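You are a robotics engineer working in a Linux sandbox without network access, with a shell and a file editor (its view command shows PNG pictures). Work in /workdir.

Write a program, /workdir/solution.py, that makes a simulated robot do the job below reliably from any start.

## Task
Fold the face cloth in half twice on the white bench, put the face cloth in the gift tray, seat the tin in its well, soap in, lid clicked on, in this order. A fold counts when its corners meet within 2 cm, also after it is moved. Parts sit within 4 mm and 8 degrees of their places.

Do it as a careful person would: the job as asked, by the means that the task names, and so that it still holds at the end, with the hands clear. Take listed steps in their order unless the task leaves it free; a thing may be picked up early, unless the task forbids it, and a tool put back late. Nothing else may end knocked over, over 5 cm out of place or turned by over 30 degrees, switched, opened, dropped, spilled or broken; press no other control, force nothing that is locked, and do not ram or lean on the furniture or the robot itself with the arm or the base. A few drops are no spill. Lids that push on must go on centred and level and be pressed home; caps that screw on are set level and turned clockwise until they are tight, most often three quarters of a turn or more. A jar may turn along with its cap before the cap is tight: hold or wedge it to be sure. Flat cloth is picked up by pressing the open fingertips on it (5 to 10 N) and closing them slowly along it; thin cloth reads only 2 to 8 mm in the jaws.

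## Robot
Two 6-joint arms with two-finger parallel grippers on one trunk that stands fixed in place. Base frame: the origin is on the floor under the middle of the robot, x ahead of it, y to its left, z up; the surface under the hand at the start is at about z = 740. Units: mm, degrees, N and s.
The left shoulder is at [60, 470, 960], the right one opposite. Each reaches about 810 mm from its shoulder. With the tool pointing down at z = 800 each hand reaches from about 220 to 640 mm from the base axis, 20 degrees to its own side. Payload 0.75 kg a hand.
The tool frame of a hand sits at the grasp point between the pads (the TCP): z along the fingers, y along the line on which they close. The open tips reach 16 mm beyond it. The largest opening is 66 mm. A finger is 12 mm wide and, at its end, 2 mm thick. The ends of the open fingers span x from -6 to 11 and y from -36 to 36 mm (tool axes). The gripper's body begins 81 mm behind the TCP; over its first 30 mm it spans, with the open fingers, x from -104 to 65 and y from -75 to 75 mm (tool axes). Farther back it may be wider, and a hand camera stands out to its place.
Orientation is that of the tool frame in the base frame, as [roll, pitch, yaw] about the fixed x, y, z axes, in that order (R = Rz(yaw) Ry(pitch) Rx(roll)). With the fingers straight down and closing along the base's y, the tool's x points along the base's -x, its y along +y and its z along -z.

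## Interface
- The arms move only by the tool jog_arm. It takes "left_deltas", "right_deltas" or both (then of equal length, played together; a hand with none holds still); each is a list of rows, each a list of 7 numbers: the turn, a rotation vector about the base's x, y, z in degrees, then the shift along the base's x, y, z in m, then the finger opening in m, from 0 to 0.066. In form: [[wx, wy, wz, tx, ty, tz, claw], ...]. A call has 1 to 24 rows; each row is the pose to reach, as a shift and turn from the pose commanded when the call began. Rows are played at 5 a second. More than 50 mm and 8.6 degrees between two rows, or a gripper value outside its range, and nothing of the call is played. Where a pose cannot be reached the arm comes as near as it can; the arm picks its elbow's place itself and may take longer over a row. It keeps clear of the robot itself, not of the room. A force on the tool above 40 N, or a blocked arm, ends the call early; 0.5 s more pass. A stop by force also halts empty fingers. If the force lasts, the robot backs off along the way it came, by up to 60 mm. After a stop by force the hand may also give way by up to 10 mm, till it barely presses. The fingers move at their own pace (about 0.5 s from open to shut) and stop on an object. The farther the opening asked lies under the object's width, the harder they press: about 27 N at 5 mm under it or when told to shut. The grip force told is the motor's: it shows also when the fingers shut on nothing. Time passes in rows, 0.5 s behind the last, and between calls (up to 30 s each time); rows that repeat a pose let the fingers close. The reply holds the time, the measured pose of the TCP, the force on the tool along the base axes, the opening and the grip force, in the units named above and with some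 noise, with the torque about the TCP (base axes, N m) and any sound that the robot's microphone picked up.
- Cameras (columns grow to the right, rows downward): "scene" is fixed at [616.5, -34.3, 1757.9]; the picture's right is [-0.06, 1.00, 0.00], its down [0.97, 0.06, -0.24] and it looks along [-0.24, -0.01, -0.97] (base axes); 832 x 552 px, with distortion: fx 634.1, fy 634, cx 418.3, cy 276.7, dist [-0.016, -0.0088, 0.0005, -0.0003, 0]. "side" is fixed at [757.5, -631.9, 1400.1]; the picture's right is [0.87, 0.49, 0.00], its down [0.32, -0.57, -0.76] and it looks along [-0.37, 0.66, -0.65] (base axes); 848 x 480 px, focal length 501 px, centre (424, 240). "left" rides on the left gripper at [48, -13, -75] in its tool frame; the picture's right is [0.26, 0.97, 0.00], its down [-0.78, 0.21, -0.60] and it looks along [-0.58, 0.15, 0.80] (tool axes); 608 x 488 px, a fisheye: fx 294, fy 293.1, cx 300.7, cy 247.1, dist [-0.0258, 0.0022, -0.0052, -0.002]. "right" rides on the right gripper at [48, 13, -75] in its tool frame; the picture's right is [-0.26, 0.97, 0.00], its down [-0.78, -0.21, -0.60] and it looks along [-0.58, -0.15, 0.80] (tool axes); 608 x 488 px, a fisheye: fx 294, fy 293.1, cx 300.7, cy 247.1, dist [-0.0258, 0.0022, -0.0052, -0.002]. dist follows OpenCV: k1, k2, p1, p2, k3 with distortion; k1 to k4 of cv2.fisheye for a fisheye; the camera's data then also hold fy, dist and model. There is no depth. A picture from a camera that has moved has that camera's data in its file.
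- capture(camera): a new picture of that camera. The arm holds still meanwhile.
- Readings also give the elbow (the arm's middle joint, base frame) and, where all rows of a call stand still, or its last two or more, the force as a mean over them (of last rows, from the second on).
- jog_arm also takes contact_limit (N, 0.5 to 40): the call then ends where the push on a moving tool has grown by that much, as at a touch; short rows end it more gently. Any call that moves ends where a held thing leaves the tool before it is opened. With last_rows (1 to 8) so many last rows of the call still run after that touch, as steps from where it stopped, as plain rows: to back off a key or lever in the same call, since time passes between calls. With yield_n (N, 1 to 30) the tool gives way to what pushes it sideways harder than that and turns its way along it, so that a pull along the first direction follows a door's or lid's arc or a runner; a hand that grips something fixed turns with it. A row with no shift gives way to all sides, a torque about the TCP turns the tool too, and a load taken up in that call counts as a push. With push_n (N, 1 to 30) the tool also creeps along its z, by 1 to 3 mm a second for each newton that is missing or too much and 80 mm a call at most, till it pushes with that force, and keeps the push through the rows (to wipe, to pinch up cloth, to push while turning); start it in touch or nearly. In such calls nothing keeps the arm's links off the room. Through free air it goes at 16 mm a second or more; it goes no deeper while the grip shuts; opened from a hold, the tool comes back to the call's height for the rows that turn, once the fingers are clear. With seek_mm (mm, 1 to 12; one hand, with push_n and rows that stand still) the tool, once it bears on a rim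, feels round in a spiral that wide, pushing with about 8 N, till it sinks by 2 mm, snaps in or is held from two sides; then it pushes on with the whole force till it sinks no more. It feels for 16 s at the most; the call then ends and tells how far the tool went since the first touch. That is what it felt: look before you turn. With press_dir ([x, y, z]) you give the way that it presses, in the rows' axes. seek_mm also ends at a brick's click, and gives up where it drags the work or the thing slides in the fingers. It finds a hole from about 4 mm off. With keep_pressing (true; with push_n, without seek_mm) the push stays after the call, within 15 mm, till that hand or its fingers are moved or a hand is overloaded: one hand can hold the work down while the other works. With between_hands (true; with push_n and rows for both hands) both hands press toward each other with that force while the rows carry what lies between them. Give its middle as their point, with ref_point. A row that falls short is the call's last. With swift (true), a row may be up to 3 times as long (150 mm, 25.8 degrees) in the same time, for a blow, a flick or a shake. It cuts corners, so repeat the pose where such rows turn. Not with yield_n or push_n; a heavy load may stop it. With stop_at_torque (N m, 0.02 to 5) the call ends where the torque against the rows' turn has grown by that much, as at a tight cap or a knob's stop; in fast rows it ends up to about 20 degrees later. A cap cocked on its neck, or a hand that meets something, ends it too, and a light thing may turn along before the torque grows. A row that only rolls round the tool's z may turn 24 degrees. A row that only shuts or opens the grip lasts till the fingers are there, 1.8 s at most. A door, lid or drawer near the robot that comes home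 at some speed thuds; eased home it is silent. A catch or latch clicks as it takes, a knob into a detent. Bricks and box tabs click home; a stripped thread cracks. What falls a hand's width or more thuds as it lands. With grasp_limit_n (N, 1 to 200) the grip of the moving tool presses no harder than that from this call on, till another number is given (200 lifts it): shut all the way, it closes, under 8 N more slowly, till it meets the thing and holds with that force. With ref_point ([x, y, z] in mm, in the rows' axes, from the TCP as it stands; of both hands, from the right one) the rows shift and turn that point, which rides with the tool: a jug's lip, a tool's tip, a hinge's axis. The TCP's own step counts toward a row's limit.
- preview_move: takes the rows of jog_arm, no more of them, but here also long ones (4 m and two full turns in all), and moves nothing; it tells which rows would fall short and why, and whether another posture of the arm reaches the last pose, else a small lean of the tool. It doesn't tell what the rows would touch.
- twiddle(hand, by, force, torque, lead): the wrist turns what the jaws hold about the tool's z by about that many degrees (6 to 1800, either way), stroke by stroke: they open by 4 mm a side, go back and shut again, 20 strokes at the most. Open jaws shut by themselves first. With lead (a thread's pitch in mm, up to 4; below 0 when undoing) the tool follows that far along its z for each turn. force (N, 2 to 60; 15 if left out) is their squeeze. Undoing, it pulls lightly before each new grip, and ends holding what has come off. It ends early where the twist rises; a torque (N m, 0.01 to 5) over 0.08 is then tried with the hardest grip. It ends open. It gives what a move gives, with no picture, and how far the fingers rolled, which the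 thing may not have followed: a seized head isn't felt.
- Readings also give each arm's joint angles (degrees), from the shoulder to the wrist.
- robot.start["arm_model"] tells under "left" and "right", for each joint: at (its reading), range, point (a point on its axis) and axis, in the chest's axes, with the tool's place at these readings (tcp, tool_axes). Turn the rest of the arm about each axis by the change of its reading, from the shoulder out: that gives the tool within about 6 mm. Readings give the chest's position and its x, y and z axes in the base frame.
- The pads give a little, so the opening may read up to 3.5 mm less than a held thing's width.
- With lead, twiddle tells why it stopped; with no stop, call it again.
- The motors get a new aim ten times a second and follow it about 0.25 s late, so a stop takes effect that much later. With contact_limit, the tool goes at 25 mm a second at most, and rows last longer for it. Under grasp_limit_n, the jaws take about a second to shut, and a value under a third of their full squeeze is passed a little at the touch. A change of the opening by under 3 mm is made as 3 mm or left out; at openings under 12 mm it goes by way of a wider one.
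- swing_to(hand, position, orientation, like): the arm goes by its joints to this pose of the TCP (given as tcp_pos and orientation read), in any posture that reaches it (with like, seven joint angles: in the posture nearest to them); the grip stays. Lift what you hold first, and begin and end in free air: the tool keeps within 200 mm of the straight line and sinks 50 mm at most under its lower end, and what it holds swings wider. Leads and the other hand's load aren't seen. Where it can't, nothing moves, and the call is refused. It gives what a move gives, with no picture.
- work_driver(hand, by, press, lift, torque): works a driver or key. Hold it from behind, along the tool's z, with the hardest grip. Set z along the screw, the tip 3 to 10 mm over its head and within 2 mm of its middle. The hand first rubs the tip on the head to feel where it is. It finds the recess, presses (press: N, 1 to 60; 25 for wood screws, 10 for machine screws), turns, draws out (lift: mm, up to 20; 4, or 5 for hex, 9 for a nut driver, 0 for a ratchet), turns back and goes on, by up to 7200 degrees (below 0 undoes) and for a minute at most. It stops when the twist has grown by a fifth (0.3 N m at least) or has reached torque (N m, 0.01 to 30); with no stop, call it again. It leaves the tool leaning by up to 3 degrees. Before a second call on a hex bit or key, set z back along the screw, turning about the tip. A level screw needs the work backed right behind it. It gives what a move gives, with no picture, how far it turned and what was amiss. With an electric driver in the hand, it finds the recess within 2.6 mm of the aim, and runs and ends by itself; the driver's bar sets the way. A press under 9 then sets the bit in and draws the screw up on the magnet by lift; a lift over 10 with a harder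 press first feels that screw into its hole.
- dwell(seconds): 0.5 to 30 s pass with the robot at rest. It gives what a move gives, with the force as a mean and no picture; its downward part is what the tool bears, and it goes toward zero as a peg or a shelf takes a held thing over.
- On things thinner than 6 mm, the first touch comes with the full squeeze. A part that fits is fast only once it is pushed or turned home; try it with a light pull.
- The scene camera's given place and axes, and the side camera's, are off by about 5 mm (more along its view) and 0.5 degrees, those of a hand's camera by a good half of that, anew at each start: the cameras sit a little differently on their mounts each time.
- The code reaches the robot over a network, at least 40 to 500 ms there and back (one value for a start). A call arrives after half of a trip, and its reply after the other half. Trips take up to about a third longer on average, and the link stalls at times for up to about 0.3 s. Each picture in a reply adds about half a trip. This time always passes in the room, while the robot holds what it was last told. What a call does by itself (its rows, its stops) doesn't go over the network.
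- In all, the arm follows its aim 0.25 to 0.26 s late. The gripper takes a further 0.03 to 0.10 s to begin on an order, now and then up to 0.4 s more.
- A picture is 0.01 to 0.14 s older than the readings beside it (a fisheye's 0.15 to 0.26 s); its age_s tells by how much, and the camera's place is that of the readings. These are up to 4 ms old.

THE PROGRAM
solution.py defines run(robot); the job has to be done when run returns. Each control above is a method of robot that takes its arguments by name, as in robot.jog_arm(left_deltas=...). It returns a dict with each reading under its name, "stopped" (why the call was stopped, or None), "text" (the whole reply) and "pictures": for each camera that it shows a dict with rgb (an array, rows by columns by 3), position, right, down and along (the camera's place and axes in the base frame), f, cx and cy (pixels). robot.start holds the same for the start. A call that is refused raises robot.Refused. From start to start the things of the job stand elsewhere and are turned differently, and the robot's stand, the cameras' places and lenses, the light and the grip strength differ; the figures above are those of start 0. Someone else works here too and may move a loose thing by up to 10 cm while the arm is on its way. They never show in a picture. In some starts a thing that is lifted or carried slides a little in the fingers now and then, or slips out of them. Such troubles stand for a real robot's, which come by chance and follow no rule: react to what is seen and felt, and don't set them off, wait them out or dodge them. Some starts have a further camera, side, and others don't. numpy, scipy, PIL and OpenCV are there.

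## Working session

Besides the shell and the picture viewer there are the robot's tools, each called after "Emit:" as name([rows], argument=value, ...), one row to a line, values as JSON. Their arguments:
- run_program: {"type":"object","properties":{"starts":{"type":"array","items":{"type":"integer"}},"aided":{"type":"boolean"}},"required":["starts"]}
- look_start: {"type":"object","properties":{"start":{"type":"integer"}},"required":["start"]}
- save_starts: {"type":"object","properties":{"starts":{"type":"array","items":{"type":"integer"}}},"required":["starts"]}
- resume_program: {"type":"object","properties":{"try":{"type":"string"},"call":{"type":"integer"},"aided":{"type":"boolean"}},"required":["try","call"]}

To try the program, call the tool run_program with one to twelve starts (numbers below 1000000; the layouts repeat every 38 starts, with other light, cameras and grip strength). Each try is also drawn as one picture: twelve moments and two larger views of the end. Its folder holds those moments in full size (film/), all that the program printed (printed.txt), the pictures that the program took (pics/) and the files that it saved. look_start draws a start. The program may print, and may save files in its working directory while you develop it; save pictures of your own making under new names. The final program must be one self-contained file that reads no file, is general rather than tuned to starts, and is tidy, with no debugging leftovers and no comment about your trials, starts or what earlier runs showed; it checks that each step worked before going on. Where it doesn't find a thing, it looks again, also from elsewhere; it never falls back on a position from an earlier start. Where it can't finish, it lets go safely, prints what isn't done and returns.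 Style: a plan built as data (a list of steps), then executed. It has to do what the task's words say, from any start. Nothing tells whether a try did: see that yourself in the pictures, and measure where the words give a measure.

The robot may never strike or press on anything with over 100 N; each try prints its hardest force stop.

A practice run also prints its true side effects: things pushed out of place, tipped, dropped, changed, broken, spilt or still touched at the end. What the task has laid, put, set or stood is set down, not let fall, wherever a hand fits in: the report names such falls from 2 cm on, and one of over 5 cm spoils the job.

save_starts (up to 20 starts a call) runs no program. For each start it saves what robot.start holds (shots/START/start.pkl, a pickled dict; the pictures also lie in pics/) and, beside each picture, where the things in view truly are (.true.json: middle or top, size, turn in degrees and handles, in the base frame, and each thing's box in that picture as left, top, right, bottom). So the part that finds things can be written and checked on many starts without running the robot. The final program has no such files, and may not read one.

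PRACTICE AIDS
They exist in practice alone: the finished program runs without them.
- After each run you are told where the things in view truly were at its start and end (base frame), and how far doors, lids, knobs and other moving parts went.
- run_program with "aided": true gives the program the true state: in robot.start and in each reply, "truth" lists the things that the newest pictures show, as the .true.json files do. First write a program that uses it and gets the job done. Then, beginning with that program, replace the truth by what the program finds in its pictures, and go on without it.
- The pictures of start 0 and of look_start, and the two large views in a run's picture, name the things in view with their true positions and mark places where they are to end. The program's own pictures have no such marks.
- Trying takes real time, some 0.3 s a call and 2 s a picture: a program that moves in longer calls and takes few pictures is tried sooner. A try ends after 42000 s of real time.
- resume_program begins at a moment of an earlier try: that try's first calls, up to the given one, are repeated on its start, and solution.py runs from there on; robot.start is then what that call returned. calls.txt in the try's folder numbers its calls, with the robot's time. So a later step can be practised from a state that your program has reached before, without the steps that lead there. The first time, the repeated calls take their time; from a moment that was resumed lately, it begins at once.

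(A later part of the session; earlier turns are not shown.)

Emit:
run_program(starts=[115,131,151,122,124,125,129,133,136,137,138,139], aided=true)

```text
start 115: the program ran to its end; ended at 280 s after 156 calls; force stops 0; side effects: none; picture: runs/034_start115/film.png
truly, at the start (base frame, mm): face cloth middle [504.0, -229.0, 743.0], its own corners [[309.0, -124.0, 743.0], [396.0, -413.0, 743.0], [689.0, -330.0, 743.0], [601.0, -41.0, 743.0]], 100% lying open; white bench top [630.0, 140.0, 740.0], turned -90.0 degrees; gift tray top [532.0, 207.0, 745.0], turned -90.0 degrees; gift tray middle [532.0, 169.0, 754.0], turned -90.0 degrees; soap tin middle [289.0, 269.0, 760.0], turned 101.0 degrees; round soap middle [316.0, 155.0, 758.0], turned 90.0 degrees; soap tin lid middle [293.0, 33.0, 752.0], turned 10.0 degrees; tin board middle [316.0, 155.0, 743.0], turned -90.0 degrees
truly, at the end (base frame, mm): face cloth middle [533.0, 195.0, 764.0], its own corners [[601.0, 259.0, 748.0], [587.0, 271.0, 749.0], [593.0, 268.0, 761.0], [601.0, 241.0, 748.0]], 24% lying open; white bench top [630.0, 140.0, 740.0], turned -90.0 degrees; gift tray top [532.0, 207.0, 745.0], turned -90.0 degrees; gift tray middle [532.0, 170.0, 754.0], turned -90.0 degrees; soap tin middle [531.0, 58.0, 759.0], turned 162.0 degrees; round soap middle [531.0, 58.0, 760.0], turned 140.0 degrees; soap tin lid middle [531.0, 58.0, 770.0], turned 33.0 degrees; folded yellow t-shirt middle [454.0, 506.0, 775.0], turned -89.0 degrees; folded yellow t-shirt middle [471.0, 511.0, 755.0], turned -91.0 degrees; shirt board middle [460.0, 510.0, 743.0], turned -90.0 degrees; tin board middle [316.0, 155.0, 743.0], turned -90.0 degrees
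f22 c33 e33

start 131: the program ran to its end; ended at 405 s after 188 calls; force stops 0; side effects: none; picture: runs/034_start131/film.png
truly, at the start (base frame, mm): face cloth middle [486.0, -248.0, 743.0], its own corners [[281.0, -165.0, 743.0], [399.0, -442.0, 743.0], [681.0, -328.0, 743.0], [562.0, -51.0, 743.0]], 100% lying open; white bench top [630.0, 140.0, 740.0], turned -90.0 degrees; gift tray top [530.0, 193.0, 745.0], turned -90.0 degrees; gift tray middle [530.0, 156.0, 754.0], turned -90.0 degrees; soap tin middle [291.0, 289.0, 760.0], turned -168.0 degrees; round soap middle [316.0, 155.0, 758.0], turned 90.0 degrees; soap tin lid middle [300.0, 79.0, 752.0], turned -33.0 degrees; tin board middle [316.0, 155.0, 743.0], turned -90.0 degrees; folded yellow t-shirt middle [454.0, 506.0, 775.0], turned -89.0 degrees; folded yellow t-shirt middle [471.0, 511.0, 755.0], turned -91.0 degrees; shirt board middle [460.0, 510.0, 743.0], turned -90.0 degrees
truly, at the end (base frame, mm): face cloth middle [537.0, 186.0, 760.0], its own corners [[602.0, 267.0, 750.0], [601.0, 262.0, 757.0], [605.0, 256.0, 766.0], [594.0, 252.0, 748.0]], 26% lying open; white bench top [630.0, 140.0, 740.0], turned -90.0 degrees; gift tray top [530.0, 193.0, 745.0], turned -91.0 degrees; gift tray middle [530.0, 156.0, 754.0], turned -91.0 degrees; soap tin middle [528.0, 45.0, 759.0], turned -113.0 degrees; round soap middle [528.0, 43.0, 760.0], turned 163.0 degrees; soap tin lid middle [528.0, 45.0, 770.0], turned 29.0 degrees; folded yellow t-shirt middle [454.0, 506.0, 775.0], turned -89.0 degrees; folded yellow t-shirt middle [471.0, 511.0, 755.0], turned -91.0 degrees; shirt board middle [460.0, 510.0, 743.0], turned -90.0 degrees; tin board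 middle [316.0, 155.0, 743.0], turned -90.0 degrees
f12 c17 put the soap in the tin: move stopped: stopped in row 3 (left hand): the held thing left the tool; the commanded pose is now the measured one
put the soap in the tin: not achieved in this attempt
click the lid on: not achieved in this attempt
e17

start 151: the program ran to its end; ended at 330 s after 171 calls; force stops 0; side effects: none; picture: runs/034_start151/film.png
truly, at the start (base frame, mm): face cloth middle [532.0, -252.0, 743.0], its own corners [[369.0, -102.0, 743.0], [382.0, -403.0, 743.0], [686.0, -396.0, 743.0], [672.0, -95.0, 743.0]], 100% lying open; white bench top [680.0, 140.0, 740.0], turned -90.0 degrees; gift tray top [575.0, 181.0, 745.0], turned -97.0 degrees; gift tray middle [571.0, 144.0, 754.0], turned -97.0 degrees; soap tin middle [346.0, 227.0, 760.0], turned 19.0 degrees; round soap middle [366.0, 155.0, 758.0], turned 90.0 degrees; soap tin lid middle [333.0, 16.0, 750.0], turned 111.0 degrees; tin board middle [366.0, 155.0, 743.0], turned -90.0 degrees
truly, at the end (base frame, mm): face cloth middle [578.0, 177.0, 761.0], its own corners [[663.0, 230.0, 748.0], [654.0, 239.0, 749.0], [659.0, 232.0, 764.0], [658.0, 219.0, 748.0]], 26% lying open; white bench top [680.0, 140.0, 740.0], turned -90.0 degrees; gift tray top [575.0, 181.0, 745.0], turned -97.0 degrees; gift tray middle [571.0, 144.0, 754.0], turned -97.0 degrees; soap tin middle [557.0, 34.0, 759.0], turned 83.0 degrees; round soap middle [558.0, 34.0, 760.0], turned 146.0 degrees; soap tin lid middle [557.0, 34.0, 770.0], turned 109.0 degrees; folded yellow t-shirt middle [504.0, 506.0, 775.0], turned -89.0 degrees; folded yellow t-shirt middle [521.0, 511.0, 755.0], turned -91.0 degrees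; shirt board middle [510.0, 510.0, 743.0], turned -90.0 degrees; tin board middle [366.0, 155.0, 743.0], turned -90.0 degrees
f12 c20 e20

start 122: the program ran to its end; ended at 596 s after 280 calls; force stops 0; side effects: none; picture: runs/034_start122/film.png
truly, at the start (base frame, mm): face cloth middle [515.0, -216.0, 743.0], its own corners [[352.0, -65.0, 743.0], [365.0, -367.0, 743.0], [668.0, -361.0, 743.0], [656.0, -59.0, 743.0]], 100% lying open; white bench top [680.0, 190.0, 740.0], turned -90.0 degrees; gift tray top [564.0, 229.0, 745.0], turned -83.0 degrees; gift tray middle [569.0, 191.0, 754.0], turned -83.0 degrees; soap tin middle [286.0, 289.0, 756.0], turned -81.0 degrees; round soap middle [351.0, 195.0, 758.0], turned 90.0 degrees; soap tin lid middle [317.0, 109.0, 752.0], turned -119.0 degrees; tin board middle [351.0, 195.0, 743.0], turned -90.0 degrees
truly, at the end (base frame, mm): face cloth middle [526.0, 228.0, 761.0], its own corners [[598.0, 301.0, 752.0], [596.0, 298.0, 758.0], [601.0, 285.0, 766.0], [585.0, 297.0, 748.0]], 26% lying open; white bench top [680.0, 190.0, 740.0], turned -90.0 degrees; gift tray top [511.0, 234.0, 745.0], turned -97.0 degrees; gift tray middle [507.0, 197.0, 754.0], turned -97.0 degrees; soap tin middle [515.0, 80.0, 769.0], turned 9.0 degrees; round soap middle [516.0, 79.0, 770.0], turned 148.0 degrees; soap tin lid middle [319.0, 117.0, 752.0], turned -116.0 degrees; folded yellow t-shirt middle [504.0, 556.0, 775.0], turned -89.0 degrees; folded yellow t-shirt middle [521.0, 561.0, 755.0], turned -91.0 degrees; shirt board middle [510.0, 560.0, 743.0], turned -90.0 degrees; tin board middle [344.0, 196.0, 743.0], turned -93.0 degrees
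f10 c19 set the lid on the tin: the lid could not be centred
set the lid on the tin: not achieved in this attempt
set the lid on the tin: the lid could not be centred
set the lid on the tin: not achieved in this attempt
set the lid on the tin: the lid could not be centred
set the lid on the tin: not achieved in this attempt
set the lid on the tin: the lid could not be centred
set the lid on the tin: not achieved in this attempt
set the lid on the tin: the lid could not be centred
set the lid on the tin: not achieved in this attempt
FAILED set the lid on the tin
e20

start 124: the program ran to its end; ended at 604 s after 282 calls; force stops 0; side effects: none; picture: runs/034_start124/film.png
truly, at the start (base frame, mm): face cloth middle [541.0, -204.0, 743.0], its own corners [[408.0, -27.0, 743.0], [366.0, -326.0, 743.0], [665.0, -374.0, 743.0], [707.0, -75.0, 743.0]], 100% lying open; white bench top [680.0, 190.0, 740.0], turned -90.0 degrees; gift tray top [573.0, 240.0, 745.0], turned -90.0 degrees; gift tray middle [573.0, 202.0, 754.0], turned -90.0 degrees; soap tin middle [324.0, 330.0, 760.0], turned 124.0 degrees; round soap middle [366.0, 205.0, 758.0], turned 90.0 degrees; soap tin lid middle [343.0, 114.0, 752.0], turned -164.0 degrees; tin board middle [366.0, 205.0, 743.0], turned -90.0 degrees; folded yellow t-shirt middle [504.0, 556.0, 775.0], turned -89.0 degrees; folded yellow t-shirt middle [521.0, 561.0, 755.0], turned -91.0 degrees; shirt board middle [510.0, 560.0, 743.0], turned -90.0 degrees
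truly, at the end (base frame, mm): 
f22 c32 set the lid on the tin: the lid does not go over the rim
set the lid on the tin: not achieved in this attempt
set the lid on the tin: the lid was not found
set the lid on the tin: not achieved in this attempt
set the lid on the tin: the lid was not found
set the lid on the tin: not achieved in this attempt
set the lid on the tin: the lid was not found
set the lid on the tin: not achieved in this attempt
set the lid on the tin: the lid was not found
set the lid on the tin: not achieved in this attempt
FAILED set the lid on the tin
e32

start 125: the program ran to its end; ended at 338 s after 176 calls; force stops 0; side effects: none; picture: runs/034_start125/film.png
truly, at the start (base frame, mm): face cloth middle [516.0, -167.0, 743.0], its own corners [[356.0, -14.0, 743.0], [363.0, -316.0, 743.0], [667.0, -314.0, 743.0], [659.0, -12.0, 743.0]], 100% lying open; white bench top [680.0, 190.0, 740.0], turned -90.0 degrees; gift tray top [556.0, 244.0, 745.0], turned -86.0 degrees; gift tray middle [558.0, 207.0, 754.0], turned -86.0 degrees; soap tin middle [325.0, 339.0, 760.0], turned -92.0 degrees; round soap middle [366.0, 205.0, 758.0], turned 90.0 degrees; soap tin lid middle [366.0, 115.0, 752.0], turned 90.0 degrees; tin board middle [366.0, 205.0, 743.0], turned -90.0 degrees; folded yellow t-shirt middle [504.0, 556.0, 775.0], turned -89.0 degrees
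truly, at the end (base frame, mm): face cloth middle [562.0, 246.0, 758.0], its own corners [[629.0, 332.0, 749.0], [626.0, 322.0, 758.0], [631.0, 318.0, 768.0], [631.0, 317.0, 748.0]], 27% lying open; white bench top [680.0, 190.0, 740.0], turned -90.0 degrees; gift tray top [555.0, 244.0, 745.0], turned -86.0 degrees; gift tray middle [558.0, 206.0, 754.0], turned -86.0 degrees; soap tin middle [565.0, 95.0, 759.0], turned -46.0 degrees; round soap middle [566.0, 94.0, 760.0], turned 154.0 degrees; soap tin lid middle [565.0, 95.0, 770.0], turned 143.0 degrees; folded yellow t-shirt middle [504.0, 556.0, 775.0], turned -89.0 degrees; folded yellow t-shirt middle [521.0, 561.0, 755.0], turned -91.0 degrees; shirt board middle [510.0, 560.0, 743.0], turned -90.0 degrees; tin board middle [366.0, 205.0, 743.0], turned -90.0 degrees
f11 c14 e15

start 129: the program ran to its end; ended at 348 s after 166 calls; force stops 0; side effects: none; picture: runs/034_start129/film.png
truly, at the start (base frame, mm): face cloth middle [480.0, -226.0, 743.0], its own corners [[315.0, -78.0, 743.0], [332.0, -380.0, 743.0], [636.0, -368.0, 743.0], [618.0, -66.0, 743.0]], 100% lying open; white bench top [680.0, 190.0, 740.0], turned -90.0 degrees; gift tray top [572.0, 248.0, 745.0], turned -85.0 degrees; gift tray middle [575.0, 211.0, 754.0], turned -85.0 degrees; soap tin middle [332.0, 336.0, 760.0], turned -1.0 degrees; round soap middle [349.0, 230.0, 758.0], turned 88.0 degrees; soap tin lid middle [347.0, 140.0, 752.0], turned 88.0 degrees; tin board middle [349.0, 230.0, 743.0], turned -92.0 degrees
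truly, at the end (base frame, mm): face cloth middle [576.0, 245.0, 761.0], its own corners [[642.0, 314.0, 752.0], [632.0, 324.0, 755.0], [644.0, 312.0, 763.0], [626.0, 324.0, 748.0]], 25% lying open; white bench top [680.0, 190.0, 740.0], turned -90.0 degrees; gift tray top [571.0, 249.0, 745.0], turned -85.0 degrees; gift tray middle [575.0, 211.0, 754.0], turned -85.0 degrees; soap tin middle [584.0, 101.0, 759.0], turned 68.0 degrees; round soap middle [584.0, 101.0, 760.0], turned 152.0 degrees; soap tin lid middle [584.0, 101.0, 770.0], turned 165.0 degrees; folded yellow t-shirt middle [504.0, 556.0, 775.0], turned -89.0 degrees; folded yellow t-shirt middle [521.0, 561.0, 755.0], turned -91.0 degrees; shirt board middle [510.0, 560.0, 743.0], turned -90.0 degrees; tin board middle [349.0, 230.0, 743.0], turned -92.0 degrees
f17 c21 e21

start 133: the program ran to its end; ended at 462 s after 230 calls; force stops 0; side effects: none; picture: runs/034_start133/film.png
truly, at the start (base frame, mm): face cloth middle [516.0, -221.0, 743.0], its own corners [[322.0, -114.0, 743.0], [407.0, -404.0, 743.0], [700.0, -324.0, 743.0], [615.0, -34.0, 743.0]], 100% lying open; white bench top [680.0, 190.0, 740.0], turned -90.0 degrees; gift tray top [551.0, 244.0, 745.0], turned -92.0 degrees; gift tray middle [550.0, 207.0, 754.0], turned -92.0 degrees; soap tin middle [325.0, 294.0, 760.0], turned -153.0 degrees; round soap middle [359.0, 213.0, 758.0], turned 89.0 degrees; soap tin lid middle [340.0, 73.0, 752.0], turned -76.0 degrees; tin board middle [359.0, 213.0, 743.0], turned -91.0 degrees
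truly, at the end (base frame, mm): face cloth middle [557.0, 238.0, 759.0], its own corners [[625.0, 315.0, 752.0], [627.0, 310.0, 759.0], [632.0, 299.0, 767.0], [624.0, 306.0, 748.0]], 27% lying open; white bench top [680.0, 190.0, 740.0], turned -90.0 degrees; gift tray top [551.0, 244.0, 745.0], turned -92.0 degrees; gift tray middle [549.0, 207.0, 754.0], turned -92.0 degrees; soap tin middle [545.0, 95.0, 759.0], turned -56.0 degrees; round soap middle [544.0, 97.0, 760.0], turned -180.0 degrees; soap tin lid middle [545.0, 95.0, 770.0], turned -63.0 degrees; folded yellow t-shirt middle [504.0, 556.0, 775.0], turned -89.0 degrees; folded yellow t-shirt middle [521.0, 561.0, 755.0], turned -91.0 degrees; shirt board middle [510.0, 560.0, 743.0], turned -90.0 degrees; tin board middle [359.0, 213.0, 743.0], turned -91.0 degrees
f10 c17 e17

start 136: the program ran to its end; ended at 359 s after 205 calls; force stops 0; side effects: none; picture: runs/034_start136/film.png
truly, at the start (base frame, mm): face cloth middle [517.0, -96.0, 743.0], its own corners [[343.0, 41.0, 743.0], [379.0, -259.0, 743.0], [681.0, -228.0, 743.0], [645.0, 72.0, 743.0]], 100% lying open; white bench top [680.0, 240.0, 740.0], turned -90.0 degrees; gift tray top [559.0, 285.0, 745.0], turned -95.0 degrees; gift tray middle [555.0, 247.0, 754.0], turned -95.0 degrees; soap tin middle [339.0, 369.0, 760.0], turned -118.0 degrees; round soap middle [361.0, 247.0, 758.0], turned 92.0 degrees; soap tin lid middle [337.0, 126.0, 752.0], turned 68.0 degrees; tin board middle [361.0, 247.0, 743.0], turned -88.0 degrees; folded yellow t-shirt middle [504.0, 606.0, 775.0], turned -89.0 degrees
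truly, at the end (base frame, mm): face cloth middle [560.0, 280.0, 763.0], its own corners [[646.0, 329.0, 749.0], [636.0, 335.0, 751.0], [641.0, 332.0, 767.0], [642.0, 316.0, 748.0]], 25% lying open; white bench top [680.0, 240.0, 740.0], turned -90.0 degrees; gift tray top [558.0, 285.0, 745.0], turned -96.0 degrees; gift tray middle [554.0, 248.0, 754.0], turned -96.0 degrees; soap tin middle [542.0, 137.0, 759.0], turned -73.0 degrees; round soap middle [543.0, 137.0, 760.0], turned 135.0 degrees; soap tin lid middle [542.0, 137.0, 770.0], turned 68.0 degrees; folded yellow t-shirt middle [504.0, 606.0, 775.0], turned -89.0 degrees; folded yellow t-shirt middle [521.0, 611.0, 755.0], turned -91.0 degrees; shirt board middle [510.0, 610.0, 743.0], turned -90.0 degrees; tin board middle [361.0, 247.0, 743.0], turned -88.0 degrees
f12 c20 put the soap in the tin: the soap has moved
put the soap in the tin: not achieved in this attempt
put the soap in the tin: move stopped: stopped in row 3 (left hand): the held thing left the tool; the commanded pose is now the measured one
put the soap in the tin: not achieved in this attempt
e19

start 137: the program ran to its end; ended at 340 s after 189 calls; force stops 0; side effects: none; picture: runs/034_start137/film.png
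truly, at the start (base frame, mm): face cloth middle [467.0, -146.0, 743.0], its own corners [[287.0, -17.0, 743.0], [337.0, -315.0, 743.0], [638.0, -270.0, 743.0], [587.0, 28.0, 743.0]], 100% lying open; white bench top [680.0, 190.0, 740.0], turned -90.0 degrees; gift tray top [546.0, 251.0, 745.0], turned -90.0 degrees; gift tray middle [546.0, 213.0, 754.0], turned -90.0 degrees; soap tin middle [311.0, 321.0, 758.0], turned -91.0 degrees; round soap middle [364.0, 214.0, 758.0], turned 90.0 degrees; soap tin lid middle [316.0, 144.0, 752.0], turned -168.0 degrees; folded yellow t-shirt middle [504.0, 556.0, 775.0], turned -89.0 degrees; tin board middle [364.0, 214.0, 743.0], turned -90.0 degrees; folded yellow t-shirt middle [521.0, 561.0, 755.0], turned -91.0 degrees; shirt board middle [510.0, 560.0, 743.0], turned -90.0 degrees
truly, at the end (base frame, mm): face cloth middle [559.0, 241.0, 758.0], its own corners [[623.0, 317.0, 750.0], [625.0, 318.0, 757.0], [631.0, 305.0, 766.0], [628.0, 306.0, 748.0]], 26% lying open; white bench top [680.0, 190.0, 740.0], turned -90.0 degrees; gift tray top [546.0, 251.0, 745.0], turned -90.0 degrees; gift tray middle [546.0, 213.0, 754.0], turned -90.0 degrees; soap tin middle [544.0, 102.0, 759.0], turned 179.0 degrees; round soap middle [545.0, 102.0, 760.0], turned 39.0 degrees; soap tin lid middle [544.0, 102.0, 770.0], turned 146.0 degrees; folded yellow t-shirt middle [504.0, 556.0, 775.0], turned -89.0 degrees; folded yellow t-shirt middle [521.0, 561.0, 755.0], turned -91.0 degrees; shirt board middle [510.0, 560.0, 743.0], turned -90.0 degrees; tin board middle [364.0, 214.0, 743.0], turned -90.0 degrees
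f13 c14 put the soap in the tin: the soap has moved
put the soap in the tin: not achieved in this attempt
e14

start 138: the program ran to its end; ended at 409 s after 203 calls; force stops 0; side effects: none; picture: runs/034_start138/film.png
truly, at the start (base frame, mm): face cloth middle [525.0, -134.0, 743.0], its own corners [[320.0, -49.0, 743.0], [437.0, -328.0, 743.0], [719.0, -215.0, 743.0], [602.0, 63.0, 743.0]], 100% lying open; white bench top [680.0, 240.0, 740.0], turned -90.0 degrees; gift tray top [542.0, 279.0, 745.0], turned -87.0 degrees; gift tray middle [544.0, 242.0, 754.0], turned -87.0 degrees; soap tin middle [318.0, 389.0, 759.0], turned -126.0 degrees; round soap middle [366.0, 255.0, 758.0], turned 90.0 degrees; soap tin lid middle [352.0, 175.0, 752.0], turned 71.0 degrees; tin board middle [366.0, 255.0, 743.0], turned -90.0 degrees; folded yellow t-shirt middle [504.0, 606.0, 775.0], turned -89.0 degrees; folded yellow t-shirt middle [521.0, 611.0, 755.0], turned -91.0 degrees; shirt board middle [510.0, 610.0, 743.0], turned -90.0 degrees
truly, at the end (base frame, mm): face cloth middle [550.0, 270.0, 764.0], its own corners [[616.0, 340.0, 754.0], [609.0, 350.0, 756.0], [617.0, 341.0, 770.0], [607.0, 323.0, 750.0]], 26% lying open; white bench top [680.0, 240.0, 740.0], turned -90.0 degrees; gift tray top [542.0, 279.0, 745.0], turned -87.0 degrees; gift tray middle [544.0, 242.0, 754.0], turned -87.0 degrees; soap tin middle [550.0, 130.0, 759.0], turned -45.0 degrees; round soap middle [550.0, 129.0, 760.0], turned 156.0 degrees; soap tin lid middle [550.0, 130.0, 770.0], turned 142.0 degrees; folded yellow t-shirt middle [504.0, 606.0, 775.0], turned -89.0 degrees; folded yellow t-shirt middle [521.0, 611.0, 755.0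], turned -91.0 degrees; shirt board middle [510.0, 610.0, 743.0], turned -90.0 degrees; tin board middle [366.0, 255.0, 743.0], turned -90.0 degrees
f17 c26 put the soap in the tin: move stopped: stopped in row 3 (left hand): the held thing left the tool; the commanded pose is now the measured one
put the soap in the tin: not achieved in this attempt
set the lid on the tin: the lid has moved
set the lid on the tin: not achieved in this attempt
e27

start 139: the program ran to its end; ended at 301 s after 169 calls; force stops 0; side effects: none; picture: runs/034_start139/film.png
truly, at the start (base frame, mm): face cloth middle [550.0, -177.0, 743.0], its own corners [[342.0, -100.0, 743.0], [470.0, -374.0, 743.0], [747.0, -251.0, 743.0], [620.0, 22.0, 743.0]], 100% lying open; white bench top [680.0, 190.0, 740.0], turned -90.0 degrees; gift tray top [563.0, 239.0, 745.0], turned -92.0 degrees; gift tray middle [561.0, 201.0, 754.0], turned -92.0 degrees; soap tin middle [333.0, 354.0, 758.0], turned 178.0 degrees; round soap middle [366.0, 205.0, 758.0], turned 90.0 degrees; soap tin lid middle [318.0, 123.0, 752.0], turned 29.0 degrees; tin board middle [366.0, 205.0, 743.0], turned -90.0 degrees
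truly, at the end (base frame, mm): face cloth middle [570.0, 235.0, 759.0], its own corners [[639.0, 313.0, 753.0], [639.0, 309.0, 759.0], [644.0, 298.0, 767.0], [636.0, 307.0, 748.0]], 27% lying open; white bench top [680.0, 190.0, 740.0], turned -90.0 degrees; gift tray top [563.0, 238.0, 745.0], turned -92.0 degrees; gift tray middle [561.0, 201.0, 754.0], turned -92.0 degrees; soap tin middle [556.0, 89.0, 759.0], turned -137.0 degrees; round soap middle [556.0, 87.0, 760.0], turned 152.0 degrees; soap tin lid middle [556.0, 89.0, 770.0], turned 5.0 degrees; folded yellow t-shirt middle [504.0, 556.0, 775.0], turned -89.0 degrees; folded yellow t-shirt middle [521.0, 561.0, 755.0], turned -91.0 degrees; shirt board middle [510.0, 560.0, 743.0], turned -90.0 degrees; tin board middle [366.0, 205.0, 743.0], turned -90.0 degrees
f13 c15 e15
```

```bash
cd /workdir && ls && ls dev | head -150 && wc -l src/*
```

```text
__pycache__
dev
pics
runs
shots
solution.py
src
start0
an1.py
an2.py
build.sh
camerr.py
e1.py
e2.py
e3.py
e4.py
f1.py
fing.py
fing2.py
g_fold_014.py
g_fold_025.py
g_fold_026.py
g_fold_028.py
g_fold_029.py
g_fold_030.py
g_fold_032.py
g_fold_033.py
g_fold_old.py
geo.py
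h_pack_021.py
hooks.py
img
kin.py
layouts.txt
ld.py
lib0.py
lint.py
m10.py
m11.py
m4.py
m5.py
m6.py
m7.py
m8.py
m9.py
mock.py
mont.py
ov.py
pm.py
pm2.py
poseerr.pkl
sheet.py
t1.py
t10.py
t11.py
t12.py
t13.py
t14.py
t15.py
t16.py
t17.py
t18.py
t19.py
t2.py
t20.py
t21.py
t22.py
t23.py
t24.py
t25.py
t26.py
t27.py
t28.py
t29.py
t3.py
t30.py
t31.py
t32.py
t33.py
t4.py
t40.py
t41.py
t42.py
t43.py
t44.py
t45.py
t5.py
t50.py
t51.py
t52.py
t53.py
t54.py
t55.py
t56.py
t57.py
t58.py
t59.py
t6.py
t60.py
t61.py
t62.py
t63.py
t64.py
t65.py
t66.py
t67.py
t68.py
t69.py
t7.py
t70.py
t71.py
t72.py
t73.py
t74.py
t75.py
t76.py
t77.py
t78.py
t79.py
t8.py
t9.py
tab.py
tray1.py
x1.py
x10.py
x11.py
x12.py
x13.py
x14.py
x15.py
x16.py
x17.py
x18.py
x19.py
x2.py
x3.py
x4.py
x5.py
x6.py
x7.py
x8.py
x9.py
zoom.py
  111 src/a_base.py
  275 src/b_view.py
  113 src/c_parts.py
   85 src/d_cloth.py
  254 src/e_arm.py
  154 src/f_cal.py
  288 src/g_fold.py
  303 src/h_pack.py
   47 src/y_plan.py
 1630 total
```

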